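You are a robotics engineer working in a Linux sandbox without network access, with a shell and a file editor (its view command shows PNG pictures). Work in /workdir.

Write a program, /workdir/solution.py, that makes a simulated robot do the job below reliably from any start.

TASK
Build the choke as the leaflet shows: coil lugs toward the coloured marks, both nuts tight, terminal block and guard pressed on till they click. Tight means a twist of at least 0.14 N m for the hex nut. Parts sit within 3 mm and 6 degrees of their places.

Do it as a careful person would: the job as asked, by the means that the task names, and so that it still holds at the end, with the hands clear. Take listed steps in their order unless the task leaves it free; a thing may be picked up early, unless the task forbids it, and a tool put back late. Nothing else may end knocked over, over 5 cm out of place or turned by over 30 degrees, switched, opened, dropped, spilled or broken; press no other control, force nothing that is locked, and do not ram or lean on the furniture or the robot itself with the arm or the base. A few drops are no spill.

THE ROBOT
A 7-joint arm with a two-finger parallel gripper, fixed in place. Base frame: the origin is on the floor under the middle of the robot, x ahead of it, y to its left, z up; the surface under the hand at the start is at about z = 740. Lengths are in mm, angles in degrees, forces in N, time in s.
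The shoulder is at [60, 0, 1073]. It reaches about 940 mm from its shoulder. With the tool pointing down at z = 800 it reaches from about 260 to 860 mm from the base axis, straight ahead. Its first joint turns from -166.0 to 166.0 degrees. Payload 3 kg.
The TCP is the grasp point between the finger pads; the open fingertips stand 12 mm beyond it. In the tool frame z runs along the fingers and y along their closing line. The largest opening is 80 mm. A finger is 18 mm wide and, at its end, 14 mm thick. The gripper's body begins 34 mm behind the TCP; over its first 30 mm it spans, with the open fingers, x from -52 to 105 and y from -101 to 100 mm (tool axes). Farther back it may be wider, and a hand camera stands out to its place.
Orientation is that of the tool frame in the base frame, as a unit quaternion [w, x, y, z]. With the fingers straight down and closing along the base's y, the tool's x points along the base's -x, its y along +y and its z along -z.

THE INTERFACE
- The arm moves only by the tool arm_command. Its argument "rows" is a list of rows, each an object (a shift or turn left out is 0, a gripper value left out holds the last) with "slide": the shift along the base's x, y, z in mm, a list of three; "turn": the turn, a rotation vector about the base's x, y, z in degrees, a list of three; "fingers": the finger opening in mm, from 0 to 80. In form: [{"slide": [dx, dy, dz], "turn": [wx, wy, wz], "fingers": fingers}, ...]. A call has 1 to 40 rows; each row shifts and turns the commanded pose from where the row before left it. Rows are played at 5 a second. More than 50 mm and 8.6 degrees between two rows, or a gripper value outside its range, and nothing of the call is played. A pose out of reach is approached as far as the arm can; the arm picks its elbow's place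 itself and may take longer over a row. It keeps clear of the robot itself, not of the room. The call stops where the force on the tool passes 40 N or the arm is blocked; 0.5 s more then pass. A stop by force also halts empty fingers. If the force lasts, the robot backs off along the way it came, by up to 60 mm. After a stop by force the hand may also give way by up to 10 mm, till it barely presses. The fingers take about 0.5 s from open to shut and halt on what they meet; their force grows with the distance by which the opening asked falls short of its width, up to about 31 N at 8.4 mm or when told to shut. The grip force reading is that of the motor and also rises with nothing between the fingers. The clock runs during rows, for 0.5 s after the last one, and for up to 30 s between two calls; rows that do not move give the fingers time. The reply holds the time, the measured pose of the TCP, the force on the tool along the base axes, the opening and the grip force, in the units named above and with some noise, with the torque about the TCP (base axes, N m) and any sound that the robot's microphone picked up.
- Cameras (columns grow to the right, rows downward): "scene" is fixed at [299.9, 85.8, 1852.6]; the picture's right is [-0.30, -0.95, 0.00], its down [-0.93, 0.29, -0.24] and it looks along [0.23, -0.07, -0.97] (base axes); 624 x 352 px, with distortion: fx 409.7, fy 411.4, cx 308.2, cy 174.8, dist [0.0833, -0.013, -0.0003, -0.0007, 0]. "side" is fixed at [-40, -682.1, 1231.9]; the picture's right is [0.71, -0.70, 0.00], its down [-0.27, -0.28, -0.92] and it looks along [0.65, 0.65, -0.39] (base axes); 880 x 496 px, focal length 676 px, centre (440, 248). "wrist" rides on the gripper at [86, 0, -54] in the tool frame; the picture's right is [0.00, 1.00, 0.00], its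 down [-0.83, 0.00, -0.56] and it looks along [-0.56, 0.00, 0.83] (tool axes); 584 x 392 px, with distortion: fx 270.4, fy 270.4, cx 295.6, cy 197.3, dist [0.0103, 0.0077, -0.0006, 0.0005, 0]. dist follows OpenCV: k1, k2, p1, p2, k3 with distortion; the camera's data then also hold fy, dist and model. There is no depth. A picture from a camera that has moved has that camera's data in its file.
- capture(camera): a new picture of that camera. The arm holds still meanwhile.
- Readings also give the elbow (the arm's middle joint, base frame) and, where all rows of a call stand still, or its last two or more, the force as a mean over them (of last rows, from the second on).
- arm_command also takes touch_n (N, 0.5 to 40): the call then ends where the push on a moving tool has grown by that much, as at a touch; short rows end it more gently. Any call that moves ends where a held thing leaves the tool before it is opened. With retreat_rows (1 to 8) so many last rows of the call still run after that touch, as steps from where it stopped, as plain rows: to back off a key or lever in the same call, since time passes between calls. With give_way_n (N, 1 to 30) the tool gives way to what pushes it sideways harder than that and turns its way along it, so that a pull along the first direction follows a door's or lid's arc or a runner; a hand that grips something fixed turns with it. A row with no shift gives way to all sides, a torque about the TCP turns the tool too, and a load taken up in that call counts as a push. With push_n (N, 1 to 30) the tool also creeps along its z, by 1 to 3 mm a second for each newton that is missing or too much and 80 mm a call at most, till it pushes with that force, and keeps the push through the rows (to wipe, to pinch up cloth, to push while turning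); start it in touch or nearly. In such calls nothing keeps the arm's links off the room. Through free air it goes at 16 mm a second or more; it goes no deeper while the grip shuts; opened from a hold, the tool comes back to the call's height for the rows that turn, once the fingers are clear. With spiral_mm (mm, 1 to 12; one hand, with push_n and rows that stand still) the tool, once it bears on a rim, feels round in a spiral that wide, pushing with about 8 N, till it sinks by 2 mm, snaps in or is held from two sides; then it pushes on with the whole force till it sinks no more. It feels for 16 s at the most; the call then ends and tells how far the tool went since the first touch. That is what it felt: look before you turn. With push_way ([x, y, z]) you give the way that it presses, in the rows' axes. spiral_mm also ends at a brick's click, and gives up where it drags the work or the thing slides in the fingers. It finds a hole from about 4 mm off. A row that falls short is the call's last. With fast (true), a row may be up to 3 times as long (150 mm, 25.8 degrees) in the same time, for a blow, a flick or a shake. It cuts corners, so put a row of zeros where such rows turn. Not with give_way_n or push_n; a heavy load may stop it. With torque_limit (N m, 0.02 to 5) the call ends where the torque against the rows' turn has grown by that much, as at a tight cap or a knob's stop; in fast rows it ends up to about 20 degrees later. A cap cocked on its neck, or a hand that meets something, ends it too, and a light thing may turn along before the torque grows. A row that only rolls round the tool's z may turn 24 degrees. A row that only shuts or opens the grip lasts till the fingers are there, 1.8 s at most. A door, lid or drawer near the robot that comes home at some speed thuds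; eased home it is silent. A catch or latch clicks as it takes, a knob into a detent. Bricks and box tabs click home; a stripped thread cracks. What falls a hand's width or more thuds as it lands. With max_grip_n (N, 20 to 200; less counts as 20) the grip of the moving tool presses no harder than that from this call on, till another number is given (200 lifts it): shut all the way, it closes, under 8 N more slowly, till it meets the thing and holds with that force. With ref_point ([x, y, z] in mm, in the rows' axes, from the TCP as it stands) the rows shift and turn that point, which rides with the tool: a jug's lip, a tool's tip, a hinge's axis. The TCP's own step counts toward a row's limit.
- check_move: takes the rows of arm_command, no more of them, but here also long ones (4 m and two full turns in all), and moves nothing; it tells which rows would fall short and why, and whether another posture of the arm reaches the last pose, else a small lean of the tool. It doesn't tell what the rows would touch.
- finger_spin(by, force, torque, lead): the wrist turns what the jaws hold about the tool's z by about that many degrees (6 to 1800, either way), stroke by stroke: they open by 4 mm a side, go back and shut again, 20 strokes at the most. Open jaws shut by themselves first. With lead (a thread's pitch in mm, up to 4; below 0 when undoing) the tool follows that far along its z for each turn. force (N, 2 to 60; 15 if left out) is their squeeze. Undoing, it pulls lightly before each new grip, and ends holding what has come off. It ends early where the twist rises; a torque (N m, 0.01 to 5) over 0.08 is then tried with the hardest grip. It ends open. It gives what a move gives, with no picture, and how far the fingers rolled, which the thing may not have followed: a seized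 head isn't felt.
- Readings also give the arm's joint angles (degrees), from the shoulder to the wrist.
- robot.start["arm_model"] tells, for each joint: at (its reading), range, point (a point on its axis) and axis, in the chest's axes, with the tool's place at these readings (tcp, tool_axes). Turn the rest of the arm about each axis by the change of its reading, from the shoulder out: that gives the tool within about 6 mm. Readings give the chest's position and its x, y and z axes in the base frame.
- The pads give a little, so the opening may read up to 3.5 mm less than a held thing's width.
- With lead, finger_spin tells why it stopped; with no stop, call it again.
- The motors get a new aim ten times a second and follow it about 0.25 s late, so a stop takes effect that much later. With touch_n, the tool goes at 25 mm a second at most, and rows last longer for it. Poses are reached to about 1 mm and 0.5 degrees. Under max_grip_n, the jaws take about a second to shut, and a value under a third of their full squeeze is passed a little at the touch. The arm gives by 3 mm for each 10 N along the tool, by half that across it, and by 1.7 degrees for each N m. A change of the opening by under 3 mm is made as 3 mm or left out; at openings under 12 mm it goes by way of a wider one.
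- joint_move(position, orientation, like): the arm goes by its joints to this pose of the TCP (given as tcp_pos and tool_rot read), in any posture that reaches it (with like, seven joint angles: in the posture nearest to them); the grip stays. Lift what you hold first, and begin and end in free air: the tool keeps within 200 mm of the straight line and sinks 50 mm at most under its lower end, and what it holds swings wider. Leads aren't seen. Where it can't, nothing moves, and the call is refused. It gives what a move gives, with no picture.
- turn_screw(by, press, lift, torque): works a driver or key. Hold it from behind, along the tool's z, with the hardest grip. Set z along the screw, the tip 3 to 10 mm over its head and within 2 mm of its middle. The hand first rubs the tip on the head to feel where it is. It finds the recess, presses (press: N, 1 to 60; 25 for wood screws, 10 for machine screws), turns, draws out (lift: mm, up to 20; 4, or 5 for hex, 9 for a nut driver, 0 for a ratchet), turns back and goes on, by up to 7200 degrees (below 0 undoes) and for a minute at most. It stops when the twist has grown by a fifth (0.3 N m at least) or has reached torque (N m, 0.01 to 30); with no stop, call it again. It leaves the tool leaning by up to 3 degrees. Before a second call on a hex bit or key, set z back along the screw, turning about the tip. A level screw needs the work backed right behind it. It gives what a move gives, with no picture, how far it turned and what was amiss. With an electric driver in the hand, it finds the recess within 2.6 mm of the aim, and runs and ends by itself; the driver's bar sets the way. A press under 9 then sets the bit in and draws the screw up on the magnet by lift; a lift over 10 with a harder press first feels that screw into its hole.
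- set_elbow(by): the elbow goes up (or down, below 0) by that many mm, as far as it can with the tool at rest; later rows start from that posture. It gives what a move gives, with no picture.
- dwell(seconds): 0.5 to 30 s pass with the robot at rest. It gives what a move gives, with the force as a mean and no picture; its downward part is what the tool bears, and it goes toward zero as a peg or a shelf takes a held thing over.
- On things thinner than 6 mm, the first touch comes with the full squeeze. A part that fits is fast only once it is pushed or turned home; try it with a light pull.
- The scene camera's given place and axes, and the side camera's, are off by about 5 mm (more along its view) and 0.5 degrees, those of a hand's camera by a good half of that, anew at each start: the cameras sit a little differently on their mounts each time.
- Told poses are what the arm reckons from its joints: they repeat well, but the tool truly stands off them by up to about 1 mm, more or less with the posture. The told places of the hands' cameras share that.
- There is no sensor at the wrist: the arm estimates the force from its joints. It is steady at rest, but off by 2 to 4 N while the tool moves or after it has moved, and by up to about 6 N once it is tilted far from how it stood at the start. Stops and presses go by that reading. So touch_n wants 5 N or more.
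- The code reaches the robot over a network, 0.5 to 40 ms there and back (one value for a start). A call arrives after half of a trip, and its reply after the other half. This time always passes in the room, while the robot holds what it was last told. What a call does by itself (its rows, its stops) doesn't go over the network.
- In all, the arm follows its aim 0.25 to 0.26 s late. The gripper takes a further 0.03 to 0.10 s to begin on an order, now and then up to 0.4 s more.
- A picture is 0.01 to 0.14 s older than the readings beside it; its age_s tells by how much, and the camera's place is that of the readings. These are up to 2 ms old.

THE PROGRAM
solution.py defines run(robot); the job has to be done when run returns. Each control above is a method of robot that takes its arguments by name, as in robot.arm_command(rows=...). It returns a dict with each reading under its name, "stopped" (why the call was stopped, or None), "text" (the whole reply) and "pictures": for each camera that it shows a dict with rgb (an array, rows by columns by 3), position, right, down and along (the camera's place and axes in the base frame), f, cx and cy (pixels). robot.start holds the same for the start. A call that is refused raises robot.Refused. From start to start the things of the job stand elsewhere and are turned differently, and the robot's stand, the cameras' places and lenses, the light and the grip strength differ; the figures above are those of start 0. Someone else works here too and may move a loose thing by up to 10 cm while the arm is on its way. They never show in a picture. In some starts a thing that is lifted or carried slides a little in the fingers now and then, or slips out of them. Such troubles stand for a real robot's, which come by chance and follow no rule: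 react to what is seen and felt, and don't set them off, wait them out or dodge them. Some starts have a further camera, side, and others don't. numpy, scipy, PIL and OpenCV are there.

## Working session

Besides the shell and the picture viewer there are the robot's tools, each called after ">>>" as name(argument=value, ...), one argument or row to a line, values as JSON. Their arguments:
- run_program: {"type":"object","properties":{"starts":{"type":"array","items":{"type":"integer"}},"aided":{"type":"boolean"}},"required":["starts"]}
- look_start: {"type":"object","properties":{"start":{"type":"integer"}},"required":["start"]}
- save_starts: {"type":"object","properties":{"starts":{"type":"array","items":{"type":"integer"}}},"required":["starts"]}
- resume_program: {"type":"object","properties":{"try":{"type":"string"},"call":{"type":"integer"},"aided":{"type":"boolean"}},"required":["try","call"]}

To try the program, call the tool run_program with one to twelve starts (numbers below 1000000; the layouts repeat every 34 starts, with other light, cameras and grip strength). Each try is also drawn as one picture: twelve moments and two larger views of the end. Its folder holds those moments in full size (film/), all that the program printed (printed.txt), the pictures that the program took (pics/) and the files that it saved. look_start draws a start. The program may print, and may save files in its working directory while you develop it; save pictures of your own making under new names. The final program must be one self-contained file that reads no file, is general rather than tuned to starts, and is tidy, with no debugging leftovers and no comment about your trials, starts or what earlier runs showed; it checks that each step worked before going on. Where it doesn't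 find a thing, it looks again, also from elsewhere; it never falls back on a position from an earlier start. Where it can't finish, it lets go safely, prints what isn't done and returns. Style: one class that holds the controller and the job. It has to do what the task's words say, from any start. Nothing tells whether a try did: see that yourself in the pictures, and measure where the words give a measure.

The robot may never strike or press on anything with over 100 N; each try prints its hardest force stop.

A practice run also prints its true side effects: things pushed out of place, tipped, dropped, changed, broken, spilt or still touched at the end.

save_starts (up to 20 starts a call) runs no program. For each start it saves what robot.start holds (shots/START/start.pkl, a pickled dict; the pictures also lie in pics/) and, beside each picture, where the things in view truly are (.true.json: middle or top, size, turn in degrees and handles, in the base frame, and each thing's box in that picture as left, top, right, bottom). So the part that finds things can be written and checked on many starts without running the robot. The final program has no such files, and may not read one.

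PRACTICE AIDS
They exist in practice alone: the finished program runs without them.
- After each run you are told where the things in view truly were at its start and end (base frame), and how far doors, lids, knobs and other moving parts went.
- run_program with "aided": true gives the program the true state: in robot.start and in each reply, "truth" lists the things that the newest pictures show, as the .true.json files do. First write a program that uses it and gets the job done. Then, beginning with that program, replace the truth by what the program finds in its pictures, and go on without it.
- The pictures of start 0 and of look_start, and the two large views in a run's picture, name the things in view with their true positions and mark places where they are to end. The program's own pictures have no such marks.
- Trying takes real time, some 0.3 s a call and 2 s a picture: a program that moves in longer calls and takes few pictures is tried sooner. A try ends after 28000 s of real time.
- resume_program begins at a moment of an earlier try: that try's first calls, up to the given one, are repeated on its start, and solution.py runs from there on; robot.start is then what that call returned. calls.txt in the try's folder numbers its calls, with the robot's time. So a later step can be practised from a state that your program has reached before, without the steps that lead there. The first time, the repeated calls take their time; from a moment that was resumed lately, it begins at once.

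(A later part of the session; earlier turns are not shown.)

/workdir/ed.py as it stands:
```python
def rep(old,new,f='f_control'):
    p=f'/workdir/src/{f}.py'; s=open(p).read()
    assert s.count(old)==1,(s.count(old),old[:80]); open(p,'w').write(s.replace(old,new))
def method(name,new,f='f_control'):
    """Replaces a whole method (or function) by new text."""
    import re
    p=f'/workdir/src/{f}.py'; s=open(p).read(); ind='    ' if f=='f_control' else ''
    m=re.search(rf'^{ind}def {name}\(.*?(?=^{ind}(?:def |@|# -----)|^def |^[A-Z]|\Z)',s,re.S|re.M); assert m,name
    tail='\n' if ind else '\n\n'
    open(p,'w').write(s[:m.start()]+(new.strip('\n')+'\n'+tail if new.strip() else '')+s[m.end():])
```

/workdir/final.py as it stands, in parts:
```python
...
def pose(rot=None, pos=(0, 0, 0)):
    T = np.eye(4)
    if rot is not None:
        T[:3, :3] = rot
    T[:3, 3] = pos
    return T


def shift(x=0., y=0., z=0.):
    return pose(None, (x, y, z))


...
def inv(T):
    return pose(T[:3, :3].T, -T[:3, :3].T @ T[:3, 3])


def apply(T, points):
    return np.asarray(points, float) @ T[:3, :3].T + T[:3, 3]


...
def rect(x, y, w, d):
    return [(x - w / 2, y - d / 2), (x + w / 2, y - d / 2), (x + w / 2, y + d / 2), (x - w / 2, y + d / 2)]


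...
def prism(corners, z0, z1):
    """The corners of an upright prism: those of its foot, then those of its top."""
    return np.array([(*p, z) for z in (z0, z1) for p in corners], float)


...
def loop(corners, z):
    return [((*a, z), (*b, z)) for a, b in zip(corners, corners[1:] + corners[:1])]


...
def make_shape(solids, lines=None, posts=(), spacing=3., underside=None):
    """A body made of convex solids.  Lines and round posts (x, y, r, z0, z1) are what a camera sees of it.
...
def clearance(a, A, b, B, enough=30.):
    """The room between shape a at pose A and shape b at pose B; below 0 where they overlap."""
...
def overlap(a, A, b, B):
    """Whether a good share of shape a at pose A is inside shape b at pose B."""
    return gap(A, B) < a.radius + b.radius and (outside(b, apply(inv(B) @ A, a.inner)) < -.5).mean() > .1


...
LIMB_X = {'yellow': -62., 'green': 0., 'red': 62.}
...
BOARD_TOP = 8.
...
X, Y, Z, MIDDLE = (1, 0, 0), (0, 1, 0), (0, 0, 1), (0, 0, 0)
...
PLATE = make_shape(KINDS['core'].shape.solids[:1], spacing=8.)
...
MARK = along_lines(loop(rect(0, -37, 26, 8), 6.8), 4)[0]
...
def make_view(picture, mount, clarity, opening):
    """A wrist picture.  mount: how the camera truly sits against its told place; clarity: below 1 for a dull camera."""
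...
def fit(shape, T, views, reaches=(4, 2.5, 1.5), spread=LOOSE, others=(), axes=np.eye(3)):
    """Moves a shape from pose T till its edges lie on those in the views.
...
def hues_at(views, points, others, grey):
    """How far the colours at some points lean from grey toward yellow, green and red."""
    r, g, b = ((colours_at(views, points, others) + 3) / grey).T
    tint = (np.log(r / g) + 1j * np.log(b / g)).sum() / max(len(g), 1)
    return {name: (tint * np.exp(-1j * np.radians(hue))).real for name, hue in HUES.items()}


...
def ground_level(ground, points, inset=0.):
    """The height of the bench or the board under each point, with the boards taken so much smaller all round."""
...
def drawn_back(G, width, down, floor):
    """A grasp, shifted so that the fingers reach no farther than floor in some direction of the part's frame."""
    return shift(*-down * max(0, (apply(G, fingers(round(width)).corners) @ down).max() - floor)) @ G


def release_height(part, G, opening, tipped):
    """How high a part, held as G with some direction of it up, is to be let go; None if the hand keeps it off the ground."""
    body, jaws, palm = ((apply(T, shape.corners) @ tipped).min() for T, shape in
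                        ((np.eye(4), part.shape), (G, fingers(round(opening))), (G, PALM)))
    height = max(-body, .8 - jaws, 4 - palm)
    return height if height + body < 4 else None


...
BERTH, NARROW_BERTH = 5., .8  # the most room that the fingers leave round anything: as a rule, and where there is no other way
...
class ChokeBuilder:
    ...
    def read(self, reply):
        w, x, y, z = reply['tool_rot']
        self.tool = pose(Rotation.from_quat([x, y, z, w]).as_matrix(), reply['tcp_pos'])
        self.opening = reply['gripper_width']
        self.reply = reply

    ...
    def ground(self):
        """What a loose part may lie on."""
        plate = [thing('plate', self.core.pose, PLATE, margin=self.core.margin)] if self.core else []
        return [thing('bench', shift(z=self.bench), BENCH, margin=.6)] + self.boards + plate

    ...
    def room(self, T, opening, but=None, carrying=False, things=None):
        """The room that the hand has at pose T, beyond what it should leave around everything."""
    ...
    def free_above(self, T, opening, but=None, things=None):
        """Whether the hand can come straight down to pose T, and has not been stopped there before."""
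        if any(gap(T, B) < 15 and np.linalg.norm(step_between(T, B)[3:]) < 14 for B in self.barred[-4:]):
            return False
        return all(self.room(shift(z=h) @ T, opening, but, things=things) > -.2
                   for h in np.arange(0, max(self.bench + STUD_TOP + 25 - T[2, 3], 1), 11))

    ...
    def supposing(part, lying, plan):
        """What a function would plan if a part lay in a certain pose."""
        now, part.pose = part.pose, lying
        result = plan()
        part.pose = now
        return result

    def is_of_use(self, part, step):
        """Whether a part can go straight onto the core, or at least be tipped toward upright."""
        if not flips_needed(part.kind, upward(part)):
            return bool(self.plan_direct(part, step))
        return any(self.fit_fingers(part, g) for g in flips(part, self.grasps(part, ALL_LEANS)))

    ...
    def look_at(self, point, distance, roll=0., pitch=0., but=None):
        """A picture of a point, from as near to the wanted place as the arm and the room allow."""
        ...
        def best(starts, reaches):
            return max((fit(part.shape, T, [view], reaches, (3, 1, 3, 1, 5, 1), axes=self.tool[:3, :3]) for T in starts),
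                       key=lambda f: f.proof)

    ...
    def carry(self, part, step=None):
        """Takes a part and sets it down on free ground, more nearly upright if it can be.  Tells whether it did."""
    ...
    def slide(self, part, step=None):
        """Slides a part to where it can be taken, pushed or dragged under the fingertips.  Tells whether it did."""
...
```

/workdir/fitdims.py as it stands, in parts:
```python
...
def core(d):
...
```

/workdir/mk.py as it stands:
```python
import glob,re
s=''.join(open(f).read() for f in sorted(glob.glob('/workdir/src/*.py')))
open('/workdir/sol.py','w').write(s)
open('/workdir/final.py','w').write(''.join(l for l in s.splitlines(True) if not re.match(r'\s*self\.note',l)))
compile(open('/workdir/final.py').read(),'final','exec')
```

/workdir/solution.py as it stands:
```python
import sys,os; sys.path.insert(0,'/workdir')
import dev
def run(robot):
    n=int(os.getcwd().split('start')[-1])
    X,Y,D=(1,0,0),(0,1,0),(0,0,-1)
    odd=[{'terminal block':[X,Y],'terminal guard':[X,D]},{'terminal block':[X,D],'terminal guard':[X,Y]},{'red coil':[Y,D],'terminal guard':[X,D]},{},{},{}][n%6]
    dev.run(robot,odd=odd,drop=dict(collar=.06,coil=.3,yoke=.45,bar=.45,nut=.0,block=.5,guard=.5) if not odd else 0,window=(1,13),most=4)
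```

```bash
cd /workdir; sed -n 223,471p src/f_control.py
```

```text
                spare[hit.reshape(len(spare), -1).any(1)] = -10.
        return spare

    def grasps(self, part, leans):
        """The ways to take a part as it lies, the cheapest first.  G is the tool's pose in the part's frame."""
        spec, down = KINDS[part.kind], -upward(part)
        found = []
        for line, width, at in spec.grips:
            on_top = (np.abs(at) > spec.half).any()
            if abs(part.pose[2, :3] @ line) > .45 or abs(down @ line) > .1 or on_top and at @ down >= 0:
                continue
            floor = np.abs(spec.half * down).sum() * (-1 if on_top else 1)
            for y in (line, -line):
                for lean in leans:
                    z = rotation(y * lean) @ down
                    G = pose(np.array([np.cross(y, z), y, z]).T, at - PAD_MIDDLE * z)
                    G = drawn_back(G, width, down, floor - (2 if floor > 5 and not (lean and part.kind == 'nut') else .7))
                    if apply(part.pose @ G, PALM.corners)[:, 2].min() > self.bench:
                        found.append(SimpleNamespace(G=G, width=width, lean=lean, on_top=on_top, up=-down, tipped=-down,
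                                                     cost=abs(lean) / 10 + 5 * on_top))
        stations = [shift(z=up) @ part.pose @ g.G @ shift(z=-back) for g in found
                    for up, back in ((0, 0), (STANDOFF, 0), (0, STANDOFF), (STANDOFF, STANDOFF))]
        spare = self.reaches(stations, but=part).reshape(len(found), -1).min(1) if found else []
        for g, degrees in zip(found, spare):
            g.cost += max(0, 14 - degrees) / 4
        return sorted((g for g, degrees in zip(found, spare) if degrees > 3), key=lambda g: g.cost)

    def fit_fingers(self, part, g):
        """Draws a grasp back till the fingers clear the ground, and picks the opening.

        Adds to the grasp's cost, and tells whether it can be used.
        """
        near = [o for o in self.ground + self.others() if gap(o.pose, part.pose) < o.shape.radius + 320]
        back = unit(part.pose[2, :3] - g.G[:3, 1] * (part.pose[2, :3] @ g.G[:3, 1]))
        for slack in (14, 9, 5):
            opening, G = min(g.width + slack, 80), g.G
            for _ in range(3):
                short = -min(clearance(fingers(round(opening)), part.pose @ G, o.shape, o.pose) - o.margin
                             for o in self.ground)
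                G = shift(*back * max(short, 0)) @ G
            covered = pad_area(part.kind, G)
            T = part.pose @ G
            if ((covered > LEAST_PAD_AREA or g.on_top)
                    and all(self.room(T @ shift(z=-h), opening, part, things=near) > -.2 for h in (0, 4, 8, 13, 20, 30, 42))
                    and all(self.free_above(T @ shift(z=-h), opening, part, near) for h in (0, STANDOFF))):
                tight = 4 - self.room(T, opening, part, things=[o for o in near if o.margin > 1])
                g.G, g.opening = G, opening
                g.cost += (14 - slack) / 6 + max(0, 105 - covered) / 25 + max(0, tight) / 4
                return True
        return False

    def way_on(self, step, G, opening, but=None):
        """How to bring a part that is held as G onto the core: (cost, which like pose, height to let go at), or None."""
        seat, spec = self.core.pose @ step.seat, KINDS[step.kind]
        to_rim = step.rim - step.seat[2, 3] + spec.half[2]
        if any(clearance(spec.shape, shift(z=h) @ seat, o.shape, o.pose) < 0
               for o in self.loose() if o is not but for h in np.arange(0, to_rim + 30, 6)):
            return None
        sinking = np.linspace(to_rim - 4, 0, int(to_rim / 3))
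        lifts = {'collar': sinking, 'coil': sinking, 'yoke': (2, 0), 'nut': [THREAD_START]}.get(step.kind, [0])
        built = [self.core] + list(self.built.values())
        ways = []
        for S in spec.alike:
            T = seat @ S @ G
            if T[2, 2] > -.8:
                continue
            lift = None
            for h in lifts:
                if (self.room(shift(z=h) @ T, opening, things=built) < 0
                        or self.room(shift(z=h) @ T, opening, things=self.others(but, *built)) < 0):
                    break
                lift = h
            if lift is not None:
                spare = self.reaches([shift(z=lift) @ T, shift(z=160 - step.seat[2, 3] + spec.half[2]) @ T], but).min()
                if spare > 3:
                    ways.append((lift / 15 + max(0, (70 if step.kind == 'nut' else 14) - spare) / 12, S, lift))
        return min(ways, key=lambda way: way[0], default=None)

    def leans_for(self, step):
        """The leans with which a part may be held for its step.  Small and pressed ones lean only if the arm has to."""
        upright = from_polar(self.arm, [*polar(self.arm, self.core.pose @ step.seat @ DOWN)[:3], 0, 0, 0])
        return ALL_LEANS[:5] if step.kind in ('collar', 'coil', 'yoke') or self.reaches([upright])[0] < 5 else (0,)

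    def plan_direct(self, part, step):
        """The best grasp with which the part can go straight onto the core, or None."""
        if flips_needed(part.kind, upward(part)):
            return None
        best = None
        for g in self.grasps(part, self.leans_for(step)):
            if best and g.cost >= best.cost:
                break
            if g.width == KINDS[part.kind].grips[0][1] and self.fit_fingers(part, g):
                way = self.way_on(step, g.G, g.width + 8, but=part)
                if way:
                    g.cost += way[0]
                    best = g if best is None or g.cost < best.cost else best
        return best

    def free_spots(self, part):
        """Places on the boards, away from the bench's edge, to set a part down; the roomiest and handiest first."""
        spots = np.array([apply(board.pose, (x, y * np.sign(board.pose[:2, 1] @ board.pose[:2, 3]), BOARD_TOP))
                          for board in self.boards for x in range(-105, 106, 30) for y in range(-30, 91, 30)])
        if not self.boards:
            return []
        clutter = np.concatenate([apply(o.pose, o.shape.frame[::4]) for o in self.others(part)])
        free = np.linalg.norm(spots[:, None, :2] - clutter[:, :2], axis=2).min(1)
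        radius = np.linalg.norm(spots[:, :2] - self.arm.points[0, :2], axis=1)
        cost = np.maximum(0, 140 - free) + np.abs(radius - 560) / 4 + np.linalg.norm(spots - part.pose[:3, 3], axis=1) / 20
        chosen = []
        for spot in spots[np.argsort(cost)]:
            if len(chosen) < 12 and all(np.linalg.norm(spot - other) > 50 for other in chosen):
                chosen.append(spot)
        return chosen

    def plan_set_down(self, part, G, opening, up, tipped, step=None):
        """The tool's pose for letting a part, held as G, go on a board so that it comes to lie with an axis up.

        tipped: the direction in the part that points up as it is let go.  With a step, the part has to be of use there.
        """
        rests = [turn('z', yaw) @ pose(rotation(swing(tipped, UP))) for yaw in range(0, 360, 20)]
        height, trials = release_height(part, G, opening, tipped), 0
        for spot in self.free_spots(part) if height else ():
            poses = [shift(*spot + height * UP) @ R for R in rests]
            spare = np.minimum(*(self.reaches([P @ G @ shift(z=-d) for P in poses], part) for d in (0, 50)))
            turned = [abs(polar(self.arm, P @ G)[3] - polar(self.arm, part.pose @ G)[3]) for P in poses]
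            for k in np.argsort(np.array(turned) / 10 - np.minimum(spare, 30)):
                lying = shift(*spot) @ pose(rotation(swing(poses[k][:3, :3] @ up, UP)) @ poses[k][:3, :3])
                lying = shift(z=spot[2] - apply(lying, part.shape.corners)[:, 2].min()) @ lying
                if (spare[k] > 5 and ground_level(self.ground, apply(lying, 1.1 * part.shape.corners)).min() > spot[2] - 1
                        and all(clearance(part.shape, lying, o.shape, o.pose) > 18 for o in self.others(part))
                        and self.room(poses[k] @ G, opening, things=self.others(part)) > 3
                        and all(self.free_above(poses[k] @ G @ shift(z=-d), opening, things=self.others(part)) for d in (0, 45))):
                    if step is None or self.supposing(part, lying, lambda: self.is_of_use(part, step)):
                        return poses[k] @ G
                    trials += 1
                    if trials == 12:
                        return None
        return None

    @staticmethod
    def supposing(part, lying, plan):
        """What a function would plan if a part lay in a certain pose."""
        now, part.pose = part.pose, lying
        result = plan()
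        part.pose = now
        return result

    def is_of_use(self, part, step):
        """Whether a part can go straight onto the core, or at least be tipped toward upright."""
        if not flips_needed(part.kind, upward(part)):
            return bool(self.plan_direct(part, step))
        return any(self.fit_fingers(part, g) for g in flips(part, self.grasps(part, ALL_LEANS)))

    def plan_move(self, part, step=None):
        """A grasp, and a pose to let go at, that bring a part onto free ground, more nearly upright if it can be."""
        grasps = self.grasps(part, ALL_LEANS)
        for options in (flips(part, grasps) if step else [], grasps):
            for g in islice((g for g in options if self.fit_fingers(part, g)), 12):
                g.release = self.plan_set_down(part, g.G, g.width + 8, g.up, g.tipped, step)
                if g.release is not None:
                    return g
        return None

    def slid(self, part, motion):
        """Where a part comes to lie after a level motion; None if it would meet a board's edge or another thing."""
        near = [(o, min(4, clearance(part.shape, part.pose, o.shape, o.pose) - 1.5)) for o in self.others(part)]
        count = int(np.abs(apply(motion(1) @ part.pose, part.shape.corners) - apply(part.pose, part.shape.corners)).max() / 3)
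        T = part.pose
        for k in range(count + 1):
            T = motion(1 / (count + 1)) @ T
            points = apply(T, part.shape.frame)
            levels = ground_level(self.ground, points, 3)
            if (levels > points[:, 2] + 4).any() or any(clearance(part.shape, T, o.shape, o.pose, 5) < least
                                                        for o, least in near):
                return None
            if np.ptp(levels) > 1 or (points[:, 2] - levels).min() > 2:
                T = lay_down(part.shape, T, self.ground)
        return lay_down(part.shape, lay_down(part.shape, T, self.ground), self.ground)

    def pushes(self, part, at, motion):
        """Poses of the shut fingers just behind a point of a part, for pushing it through a motion."""
        ahead = unit(apply(motion(.01), at) - at)
        points = apply(part.pose, part.shape.frame)
        points = points[np.abs((points - at) @ np.cross(UP, ahead)) < 16]
        depth = (points - at) @ ahead
        behind, top = at + ahead * depth.min(), points[depth < depth.min() + 6, 2].max()
        poses = []
        for lean in (0, -15, 15, -30, 30):
            for a in (0, 180, 90, 270):
                R = turn('z', heading(ahead) + a) @ DOWN @ turn('y', lean)
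                tips = apply(R, np.concatenate(fingers(0).solids[:2]))
                low = lowest_point(tips)
                T = shift(*behind - low - ahead * (((tips - low) @ ahead).max() + 4)) @ R
                track = np.concatenate([apply(motion(share), tips + T[:3, 3]) for share in np.linspace(0, 1, 7)])
                level = ground_level(self.ground, track).max() + 2
                if level + 3 < top:
                    poses.append(shift(z=level - behind[2]) @ T)
        return poses

    def drags(self, part, at, opening):
        """Poses of the fingertips on top of a part, over a point of it."""
        top = at + part.pose[:3, :3] @ (upward(part) * KINDS[part.kind].half)
        turned = [turn('z', heading(top - self.arm.points[0]) + a) @ DOWN @ turn('y', lean)
                  for lean in (0, -20, 20, -31, 31, -38, 38, -48, 48) for a in range(0, 360, 30)]
        return [shift(*top - lowest_point(apply(R, fingers(opening).corners))) @ R for R in turned]

    def slides(self, part):
        """Level motions for a part, the simplest first: (whether it is dragged, where it is touched, the motion).

        A long part that is touched near one end swings about the other, or about a corner that it lies against.
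        """
        middle = part.pose[:3, 3]
        axes = [unit(side * axis * (1, 1, 0)) for axis in part.pose[:3, :3].T for side in (1, -1) if abs(axis[2]) < .6]
        inward = unit((self.arm.points[0] - middle) * (1, 1, 0))
        compass = [rotation(a * UP) @ inward for a in (0, 40, -40, 90, -90, 135, -135, 180)]
        ends = [side * part.pose[:3, 0] * KINDS[part.kind].half[0] for side in (1, -1)]
        options = [(length + 90 * dragged, dragged, middle, level_motion(middle, length * direction, 0))
                   for length in (36, 60, 90, 130) for dragged in (False, True)
                   for direction in (compass if dragged else axes)]
        options += [(cost + 2 * abs(a), dragged, middle + share * end, level_motion(middle - pivot * end, 0 * end, a))
                    for cost, dragged, share, pivot in ((60, False, .65, 1), (150, True, .65, 1), (170, True, .5, .6),
                                                        (250, True, 0, 1), (270, True, 0, .6))
                    for end in ends if np.hypot(*end[:2]) > 40 for a in (20, -20, 35, -35, 55, -55)]
        return [option[1:] for option in sorted(options, key=lambda option: option[0])]

    def plan_slide(self, part, step=None):
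        """A way to push or drag a part to where it can be taken, even if it stops a little short; or None.

        For a part that lies far out, it will do to bring it nearer.
        """
        def takeable(lying):
            return self.supposing(part, lying, lambda: self.plan_move(part, step))

        def nearer(lying):
            return FAR_OUT < polar(self.arm, part.pose)[1] > polar(self.arm, lying)[1] + 15

        for will_do in (takeable, nearer):
            for dragged, at, motion in self.slides(part):
                opening = 14 if dragged and part.kind != 'nut' and motion(1)[0, 1] == 0 else 0
                starts = self.drags(part, at, opening) if dragged else self.pushes(part, at, motion)
                lying = self.slid(part, lambda share: motion(.8 * share)) if starts else None
                if lying is None or not will_do(lying) or not dragged and self.slid(part, motion) is None:
                    continue
                hand = level_motion(at, apply(motion(1), at) - at, 0) if dragged else motion
                stations = [shift(z=STANDOFF), shift(z=25), shift(), hand(.5), hand(1), shift(z=30) @ hand(1)]
                spare = self.reaches([S @ T for T in starts for S in stations], part).reshape(len(starts), -1).min(1)
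                for T, degrees in zip(starts, spare):
                    if (degrees > 1 and all(self.room(S @ T, opening, but=part) > 0 for S in stations)
                            and all(self.free_above(S @ T, opening, but=part) for S in (shift(), hand(1)))):
```

```bash
cd /workdir; cat v/dry.txt | cut -c1-160 | tail -40; pgrep -fa dry.py
```

```text
0: cpu 15 motion 481s setbacks 0 collar(50,0)
1: cpu 15 motion 472s setbacks 0 PUSH yoke bar(24,-10)
2: cpu 15 motion 448s setbacks 0 nut(13,10)
3: cpu 16 motion 521s setbacks 0 coil(48,-18) bar(62,0) guard(33,-10)
4: cpu 17 motion 499s setbacks 0 coil(48,25) nut(13,-18)
5: cpu 18 motion 501s setbacks 0 collar(50,-10) PUSH block block(32,39)
6: cpu 18 motion 565s setbacks 0 coil(59,-39) collar(50,-18) PUSH block block(32,-10) guard(33,39)
7: cpu 17 motion 511s setbacks 0 nut(13,-10) block(32,-10)
8: cpu 17 motion 555s setbacks 0 collar(50,-18) collar(50,0) yoke(22,32) yoke(24,-62) guard(33,10)
9: cpu 15 motion 484s setbacks 0 coil(48,0) block(32,25)
10: cpu 15 motion 477s setbacks 0 collar(50,0) bar(24,-25)
11: cpu 17 motion 493s setbacks 0 coil(48,0)
12: cpu 19 motion 551s setbacks 0 yoke(22,-32) yoke(24,-62) block(32,-32) PUSH guard guard(33,-10)
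13: cpu 17 motion 487s setbacks 0 coil(48,55) bar(62,-32)
14: cpu 18 motion 463s setbacks 0 coil(48,0) collar(50,39)
15: cpu 18 motion 553s setbacks 0 collar(50,0) bar(24,-18) PUSH block block(32,10) guard(33,39)
16: cpu 17 motion 537s setbacks 0 coil(59,-25) collar(50,-32) guard(33,-10)
17: cpu 21 motion 503s setbacks 0 PUSH yoke nut(13,10) guard(33,18)
18: cpu 13 motion 430s setbacks 0 coil(48,-18)
19: cpu 16 motion 469s setbacks 0 nut(13,10)
20: cpu 17 motion 500s setbacks 0 coil(48,10) block(32,18)
21: cpu 18 motion 533s setbacks 0 collar(50,46) collar(50,18) block(32,18)
22: cpu 25 motion 608s setbacks 0 coil(59,25) DRAG collar collar(50,-25) yoke(22,-32) yoke(24,-62) bar(62,-10) nut(15,32)
23: cpu 27 motion 639s setbacks 0 yoke(22,-32) yoke(24,62) nut(13,-10) nut(13,-18) PUSH block block(32,18) guard(33,10)
24: cpu 18 motion 472s setbacks 0 nut(13,-10)
25: cpu 18 motion 512s setbacks 0 coil(48,0) collar(50,-10) PUSH block guard(33,-18)
26: cpu 21 motion 567s setbacks 0 coil(59,-25) DRAG collar collar(50,0) nut(15,-25) guard(33,-10)
27: cpu 18 motion 522s setbacks 0 nut(13,-10) PUSH block block(32,-18)
28: cpu 17 motion 511s setbacks 0 collar(50,-25) bar(62,0) nut(15,32)
29: cpu 17 motion 508s setbacks 0 yoke(22,32) yoke(24,-62) nut(15,18)
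30: cpu 21 motion 516s setbacks 0 nut(13,-10) nut(15,-32) PUSH guard
31: cpu 16 motion 500s setbacks 0 collar(50,0) bar(62,0) guard(33,25)
32: cpu 25 motion 530s setbacks 0 coil(48,0) nut(13,-25) DRAG block block(32,18)
33: cpu 15 motion 498s setbacks 0 collar(50,0) nut(13,10)
```

```bash
cd /workdir; cat > lint.py <<'E'
import ast,re,sys
s=open('final.py').read(); t=ast.parse(s)
loads={n.id for n in ast.walk(t) if isinstance(n,ast.Name) and isinstance(n.ctx,ast.Load)}|{n.attr for n in ast.walk(t) if isinstance(n,ast.Attribute) and isinstance(n.ctx,ast.Load)}
for n in ast.walk(t):
    if isinstance(n,(ast.Import,ast.ImportFrom)):
        for a in n.names:
            if (a.asname or a.name) not in loads: print('import',a.name)
    if isinstance(n,(ast.FunctionDef,ast.ClassDef)) and n.name not in loads and n.name not in('run','__init__'): print('def',n.name)
    if isinstance(n,ast.FunctionDef):
        L={m.id for m in ast.walk(n) if isinstance(m,ast.Name) and isinstance(m.ctx,ast.Load)}
        for m in ast.walk(n):
            if isinstance(m,ast.Name) and isinstance(m.ctx,ast.Store) and m.id not in L and m.id!='_': print('var',n.name,m.id)
        for a in n.args.args:
            if a.arg not in L and a.arg!='self': print('arg',n.name,a.arg)
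    if isinstance(n,ast.Attribute) and isinstance(n.ctx,ast.Store) and n.attr not in loads: print('attr',n.attr)
for n in t.body:
    if isinstance(n,ast.Assign):
        for m in ast.walk(n):
            if isinstance(m,ast.Name) and isinstance(m.ctx,ast.Store) and m.id not in loads: print('global',m.id)
print('classes',[n.name for n in ast.walk(t) if isinstance(n,ast.ClassDef)])
for i,l in enumerate(s.splitlines(),1):
    if len(l)>120: print(i,l)
    if re.search(r'note|open\(|pickle|truth|trial ',l): print('??',i,l)
E
python lint.py
```

```text
var slid k
classes ['ChokeBuilder']
305     return make_shape([prism(rect(0, 0, length, 270), 0, BOARD_TOP)], loop(rect(0, 0, length, 270), BOARD_TOP), spacing=8.)
358     'bar': kind(bar_shape(), (236, 24, 8), TWO_WAYS, {'grey': .4}, [(Y, 24, MIDDLE), (X, 62, (0, 0, 7))],  # or by its pegs
610     return SimpleNamespace(colours=colours / divisor[..., None], edges=edges / divisor, seen=total > 1e-9, grid=grid, z=z)
649     return sorted(zip(best[rows, columns], *(plan.grid.corner + cell * np.c_[columns, rows]).T, best_turn[rows, columns]),
680     contrasts = [np.subtract(*(hues_at(views, apply(core.pose @ shift(x, y), MARK), [core], grey)[colour] for y in (0, 74)))
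794     """How high a part, held as G with some direction of it up, is to be let go; None if the hand keeps it off the ground."""
897 BERTH, NARROW_BERTH = 5., .8  # the most room that the fingers leave round anything: as a rule, and where there is no other way
1126                     G = drawn_back(G, width, down, floor - (2 if floor > 5 and not (lean and part.kind == 'nut') else .7))
1153                     and all(self.room(T @ shift(z=-h), opening, part, things=near) > -.2 for h in (0, 4, 8, 13, 20, 30, 42))
1162         """How to bring a part that is held as G onto the core: (cost, which like pose, height to let go at), or None."""
1217         cost = np.maximum(0, 140 - free) + np.abs(radius - 560) / 4 + np.linalg.norm(spots - part.pose[:3, 3], axis=1) / 20
1238                 if (spare[k] > 5 and ground_level(self.ground, apply(lying, 1.1 * part.shape.corners)).min() > spot[2] - 1
1241                         and all(self.free_above(poses[k] @ G @ shift(z=-d), opening, things=self.others(part)) for d in (0, 45))):
1276         count = int(np.abs(apply(motion(1) @ part.pose, part.shape.corners) - apply(part.pose, part.shape.corners)).max() / 3)
1365         view = make_view(self.robot.capture(camera='wrist')['pictures']['wrist'], self.mount, self.clarity, self.opening)
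1433         found.proof /= 1 + sum(o.kind == kind and overlap(o.shape, o.pose, found.shape, found.pose) for o in self.doubted)
?? 1514         """Takes note of what the views show to have been moved."""
1589             views = [self.look_at(middle, 270, roll, pitch, but=self.core) for roll, pitch in ((-75, 10), (0, 30), (75, 10))]
1668             return max((fit(part.shape, T, [view], reaches, (3, 1, 3, 1, 5, 1), axes=self.tool[:3, :3]) for T in starts),
1701         """Takes a part and lifts it.  Tells False, with nothing taken, where a nearer look shows it turned otherwise."""
1800         """The loose part that suits a step best, one that has fallen on the core first; searches where none is known."""
1804             fallen = [o for o in parts if (np.abs(apply(inv(self.core.pose), o.pose[:3, 3])) < PLATE.high + 20)[:2].all()]
1836         if not (seat_free and (self.carry(part, step) or any(map(self.clear_away, in_the_way)) or self.slide(part, step))
1948             fits = [fit(part.shape, shift(z=h) @ part.pose, views, spread=(.3, .3, 5, 3, 3, 1), others=self.others(part))
```

```bash
cd /workdir; sed -n '303,305p;352,364p;608,610p;646,650p;678,682p;793,795p' final.py
```

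```text
def board_shape(length):
    return make_shape([prism(rect(0, 0, length, 270), 0, BOARD_TOP)], loop(rect(0, 0, length, 270), BOARD_TOP), spacing=8.)
    'coil': kind(coil_shape(), (48, 50, 46), ONE_WAY, {'cream': .15},
                 [(Y, 59, (x, -4.5, 17)) for x in (-9, 9)]  # off the middle, where a finger would jam between the lugs
                 + [(X, 48, (0, 0, 14)), (X, 48, (0, 0, -14)), (Y, 50, (0, 0, -14))],
                 3, [ON_SIDE], both_ways_up(turns('z', 4))),
    'collar': kind(collar_shape(), (50, 52, 8), FOUR_WAYS, {'brown': .6}, [(Y, 52, MIDDLE), (X, 50, MIDDLE)],
                   6, near=turns('z', 4)[:2]),
    'bar': kind(bar_shape(), (236, 24, 8), TWO_WAYS, {'grey': .4}, [(Y, 24, MIDDLE), (X, 62, (0, 0, 7))],  # or by its pegs
                lies=[ON_SIDE, UPSIDE_DOWN]),
    'yoke': kind(yoke_shape(), (146, 24, 22), FOUR_WAYS, {'grey': .4}, [(Y, 24, MIDDLE), (Z, 22, MIDDLE)],
                 lies=[ON_SIDE, ON_END]),
    'block': kind(block_shape(), (90, 32, 14), TWO_WAYS, {'black': .25},
                  [(Y, 32, MIDDLE)] + [(Z, 24, (x, 0, 5)) for x in (-13.5, 13.5)], lies=[ON_SIDE, ON_END, UPSIDE_DOWN]),
    'guard': kind(guard_shape(), (90, 33, 15), TWO_WAYS, {'brown': .6}, [(Y, 33, MIDDLE), (Z, 15, MIDDLE)],
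        total[box] += weight
    divisor = np.maximum(total, 1e-12).astype(np.float32)
    return SimpleNamespace(colours=colours / divisor[..., None], edges=edges / divisor, seen=total > 1e-9, grid=grid, z=z)
        best_turn[score > best] = a
        best = np.maximum(best, score)
    rows, columns = np.nonzero((best > .12) & (best >= cv2.dilate(best, np.ones((9, 9)))))
    return sorted(zip(best[rows, columns], *(plan.grid.corner + cell * np.c_[columns, rows]).T, best_turn[rows, columns]),
                  reverse=True)
def shows_marks(views, core, grey):
    """Whether the coloured marks are where a core has them, rather than on the other side of its plate."""
    contrasts = [np.subtract(*(hues_at(views, apply(core.pose @ shift(x, y), MARK), [core], grey)[colour] for y in (0, 74)))
                 for colour, x in LIMB_X.items()]
    return np.median(contrasts) > .12
def release_height(part, G, opening, tipped):
    """How high a part, held as G with some direction of it up, is to be let go; None if the hand keeps it off the ground."""
    body, jaws, palm = ((apply(T, shape.corners) @ tipped).min() for T, shape in
```

```bash
cd /workdir; export OMP_NUM_THREADS=1 OPENBLAS_NUM_THREADS=1; cat > x.py <<'E'
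from ed import *
rep("    return make_shape([prism(rect(0, 0, length, 270), 0, BOARD_TOP)], loop(rect(0, 0, length, 270), BOARD_TOP), spacing=8.)",
    "    top = rect(0, 0, length, 270)\n    return make_shape([prism(top, 0, BOARD_TOP)], loop(top, BOARD_TOP), spacing=8.)",'b_parts')
rep("""{'grey': .4}, [(Y, 24, MIDDLE), (X, 62, (0, 0, 7))],  # or by its pegs
""","""{'grey': .4},
                [(Y, 24, MIDDLE), (X, 62, (0, 0, 7))],  # by its sides or by its pegs
""",'b_parts')
rep("seen=total > 1e-9, grid=grid, z=z)","seen=total > 1e-9,\n                           grid=grid, z=z)",'d_search')
rep("""    return sorted(zip(best[rows, columns], *(plan.grid.corner + cell * np.c_[columns, rows]).T, best_turn[rows, columns]),
                  reverse=True)""","""    places = plan.grid.corner + cell * np.c_[columns, rows]
    return sorted(zip(best[rows, columns], *places.T, best_turn[rows, columns]), reverse=True)""",'d_search')
rep("""    contrasts = [np.subtract(*(hues_at(views, apply(core.pose @ shift(x, y), MARK), [core], grey)[colour] for y in (0, 74)))
                 for colour, x in LIMB_X.items()]""","""    contrasts = [np.subtract(*(hues_at(views, apply(core.pose @ shift(x, y), MARK), [core], grey)[colour]
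                               for y in (0, 74))) for colour, x in LIMB_X.items()]""",'d_search')
rep('''"""How high a part, held as G with some direction of it up, is to be let go; None if the hand keeps it off the ground."""''',
    '''"""How high to let go a part that is held as G with a direction up; None if the hand keeps it off the ground."""''','d_search')
rep("BERTH, NARROW_BERTH = 5., .8  # the most room that the fingers leave round anything: as a rule, and where there is no other way",
    "BERTH = 5.  # the most room that the fingers leave round anything\nNARROW_BERTH = .8  # the same, where there is no other way")
rep("""                    G = drawn_back(G, width, down, floor - (2 if floor > 5 and not (lean and part.kind == 'nut') else .7))
""","""                    over_floor = 2 if floor > 5 and not (lean and part.kind == 'nut') else .7
                    G = drawn_back(G, width, down, floor - over_floor)
""")
rep("""things=near) > -.2 for h in (0, 4, 8, 13, 20, 30, 42))""","""things=near) > -.2
                            for h in (0, 4, 8, 13, 20, 30, 42))""")
rep('''"""How to bring a part that is held as G onto the core: (cost, which like pose, height to let go at), or None."""''','''"""How to bring a part, held as G, onto the core: (cost, which like pose, height to let go at), or None."""''')
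rep("""        cost = np.maximum(0, 140 - free) + np.abs(radius - 560) / 4 + np.linalg.norm(spots - part.pose[:3, 3], axis=1) / 20
""","""        way = np.linalg.norm(spots - part.pose[:3, 3], axis=1)
        cost = np.maximum(0, 140 - free) + np.abs(radius - 560) / 4 + way / 20
""")
rep("""        height, trials = release_height(part, G, opening, tipped), 0
""","""        height, others, tried = release_height(part, G, opening, tipped), self.others(part), 0
""")
rep("""                if (spare[k] > 5 and ground_level(self.ground, apply(lying, 1.1 * part.shape.corners)).min() > spot[2] - 1
                        and all(clearance(part.shape, lying, o.shape, o.pose) > 18 for o in self.others(part))
                        and self.room(poses[k] @ G, opening, things=self.others(part)) > 3
                        and all(self.free_above(poses[k] @ G @ shift(z=-d), opening, things=self.others(part)) for d in (0, 45))):
                    if step is None or self.supposing(part, lying, lambda: self.is_of_use(part, step)):
                        return poses[k] @ G
                    trials += 1
                    if trials == 12:
""","""                release = poses[k] @ G
                if (spare[k] > 5
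                        and ground_level(self.ground, apply(lying, 1.1 * part.shape.corners)).min() > spot[2] - 1
                        and all(clearance(part.shape, lying, o.shape, o.pose) > 18 for o in others)
                        and self.room(release, opening, things=others) > 3
                        and all(self.free_above(release @ shift(z=-d), opening, things=others) for d in (0, 45))):
                    if step is None or self.supposing(part, lying, lambda: self.is_of_use(part, step)):
                        return release
                    tried += 1
                    if tried == 12:
""")
rep("""        count = int(np.abs(apply(motion(1) @ part.pose, part.shape.corners) - apply(part.pose, part.shape.corners)).max() / 3)
        T = part.pose
        for k in range(count + 1):
""","""        T, corners = part.pose, apply(part.pose, part.shape.corners)
        count = int(np.abs(apply(motion(1), corners) - corners).max() / 3)
        for _ in range(count + 1):
""")
rep("""        view = make_view(self.robot.capture(camera='wrist')['pictures']['wrist'], self.mount, self.clarity, self.opening)
""","""        picture = self.robot.capture(camera='wrist')['pictures']['wrist']
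        view = make_view(picture, self.mount, self.clarity, self.opening)
""")
rep("""        found.proof /= 1 + sum(o.kind == kind and overlap(o.shape, o.pose, found.shape, found.pose) for o in self.doubted)
""","""        found.proof /= 1 + sum(o.kind == kind and overlap(o.shape, o.pose, spec.shape, best.pose) for o in self.doubted)
""")
rep("""            views = [self.look_at(middle, 270, roll, pitch, but=self.core) for roll, pitch in ((-75, 10), (0, 30), (75, 10))]
""","""            views = [self.look_at(middle, 270, roll, pitch, but=self.core)
                     for roll, pitch in ((-75, 10), (0, 30), (75, 10))]
""")
rep("""            return max((fit(part.shape, T, [view], reaches, (3, 1, 3, 1, 5, 1), axes=self.tool[:3, :3]) for T in starts),
                       key=lambda f: f.proof)
""","""            fits = [fit(part.shape, T, [view], reaches, (3, 1, 3, 1, 5, 1), axes=self.tool[:3, :3]) for T in starts]
            return max(fits, key=lambda f: f.proof)
""")
rep('''"""Takes a part and lifts it.  Tells False, with nothing taken, where a nearer look shows it turned otherwise."""''','''"""Takes a part and lifts it.  Tells False, with nothing taken, where a nearer look shows it lying otherwise."""''')
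rep('''"""The loose part that suits a step best, one that has fallen on the core first; searches where none is known."""''','''"""The loose part that suits a step best, one that has fallen on the core first.  Searches if none is known."""''')
rep("""            fallen = [o for o in parts if (np.abs(apply(inv(self.core.pose), o.pose[:3, 3])) < PLATE.high + 20)[:2].all()]
""","""            fallen = [o for o in parts
                      if (np.abs(apply(inv(self.core.pose), o.pose[:3, 3])) < PLATE.high + 20)[:2].all()]
""")
rep("""        if not (seat_free and (self.carry(part, step) or any(map(self.clear_away, in_the_way)) or self.slide(part, step))
                or any(map(self.clear_away, near))):
""","""        moved = seat_free and (self.carry(part, step) or any(map(self.clear_away, in_the_way))
                               or self.slide(part, step))
        if not moved and not any(map(self.clear_away, near)):
""")
rep("""            fits = [fit(part.shape, shift(z=h) @ part.pose, views, spread=(.3, .3, 5, 3, 3, 1), others=self.others(part))
                    for h in heights]
""","""            fits = [fit(part.shape, shift(z=h) @ part.pose, views, spread=(.3, .3, 5, 3, 3, 1),
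                        others=self.others(part)) for h in heights]
""")
E
python x.py && python mk.py && python lint.py; python dry.py 22,26 2>&1 | cut -c1-170; cp final.py solution.py
```

```text
classes ['ChokeBuilder']
?? 1524         """Takes note of what the views show to have been moved."""
22: cpu 24 motion 608s setbacks 0 coil(59,25) DRAG collar collar(50,-25) yoke(22,-32) yoke(24,-62) bar(62,-10) nut(15,32)
26: cpu 22 motion 567s setbacks 0 coil(59,-25) DRAG collar collar(50,0) nut(15,-25) guard(33,-10)
```

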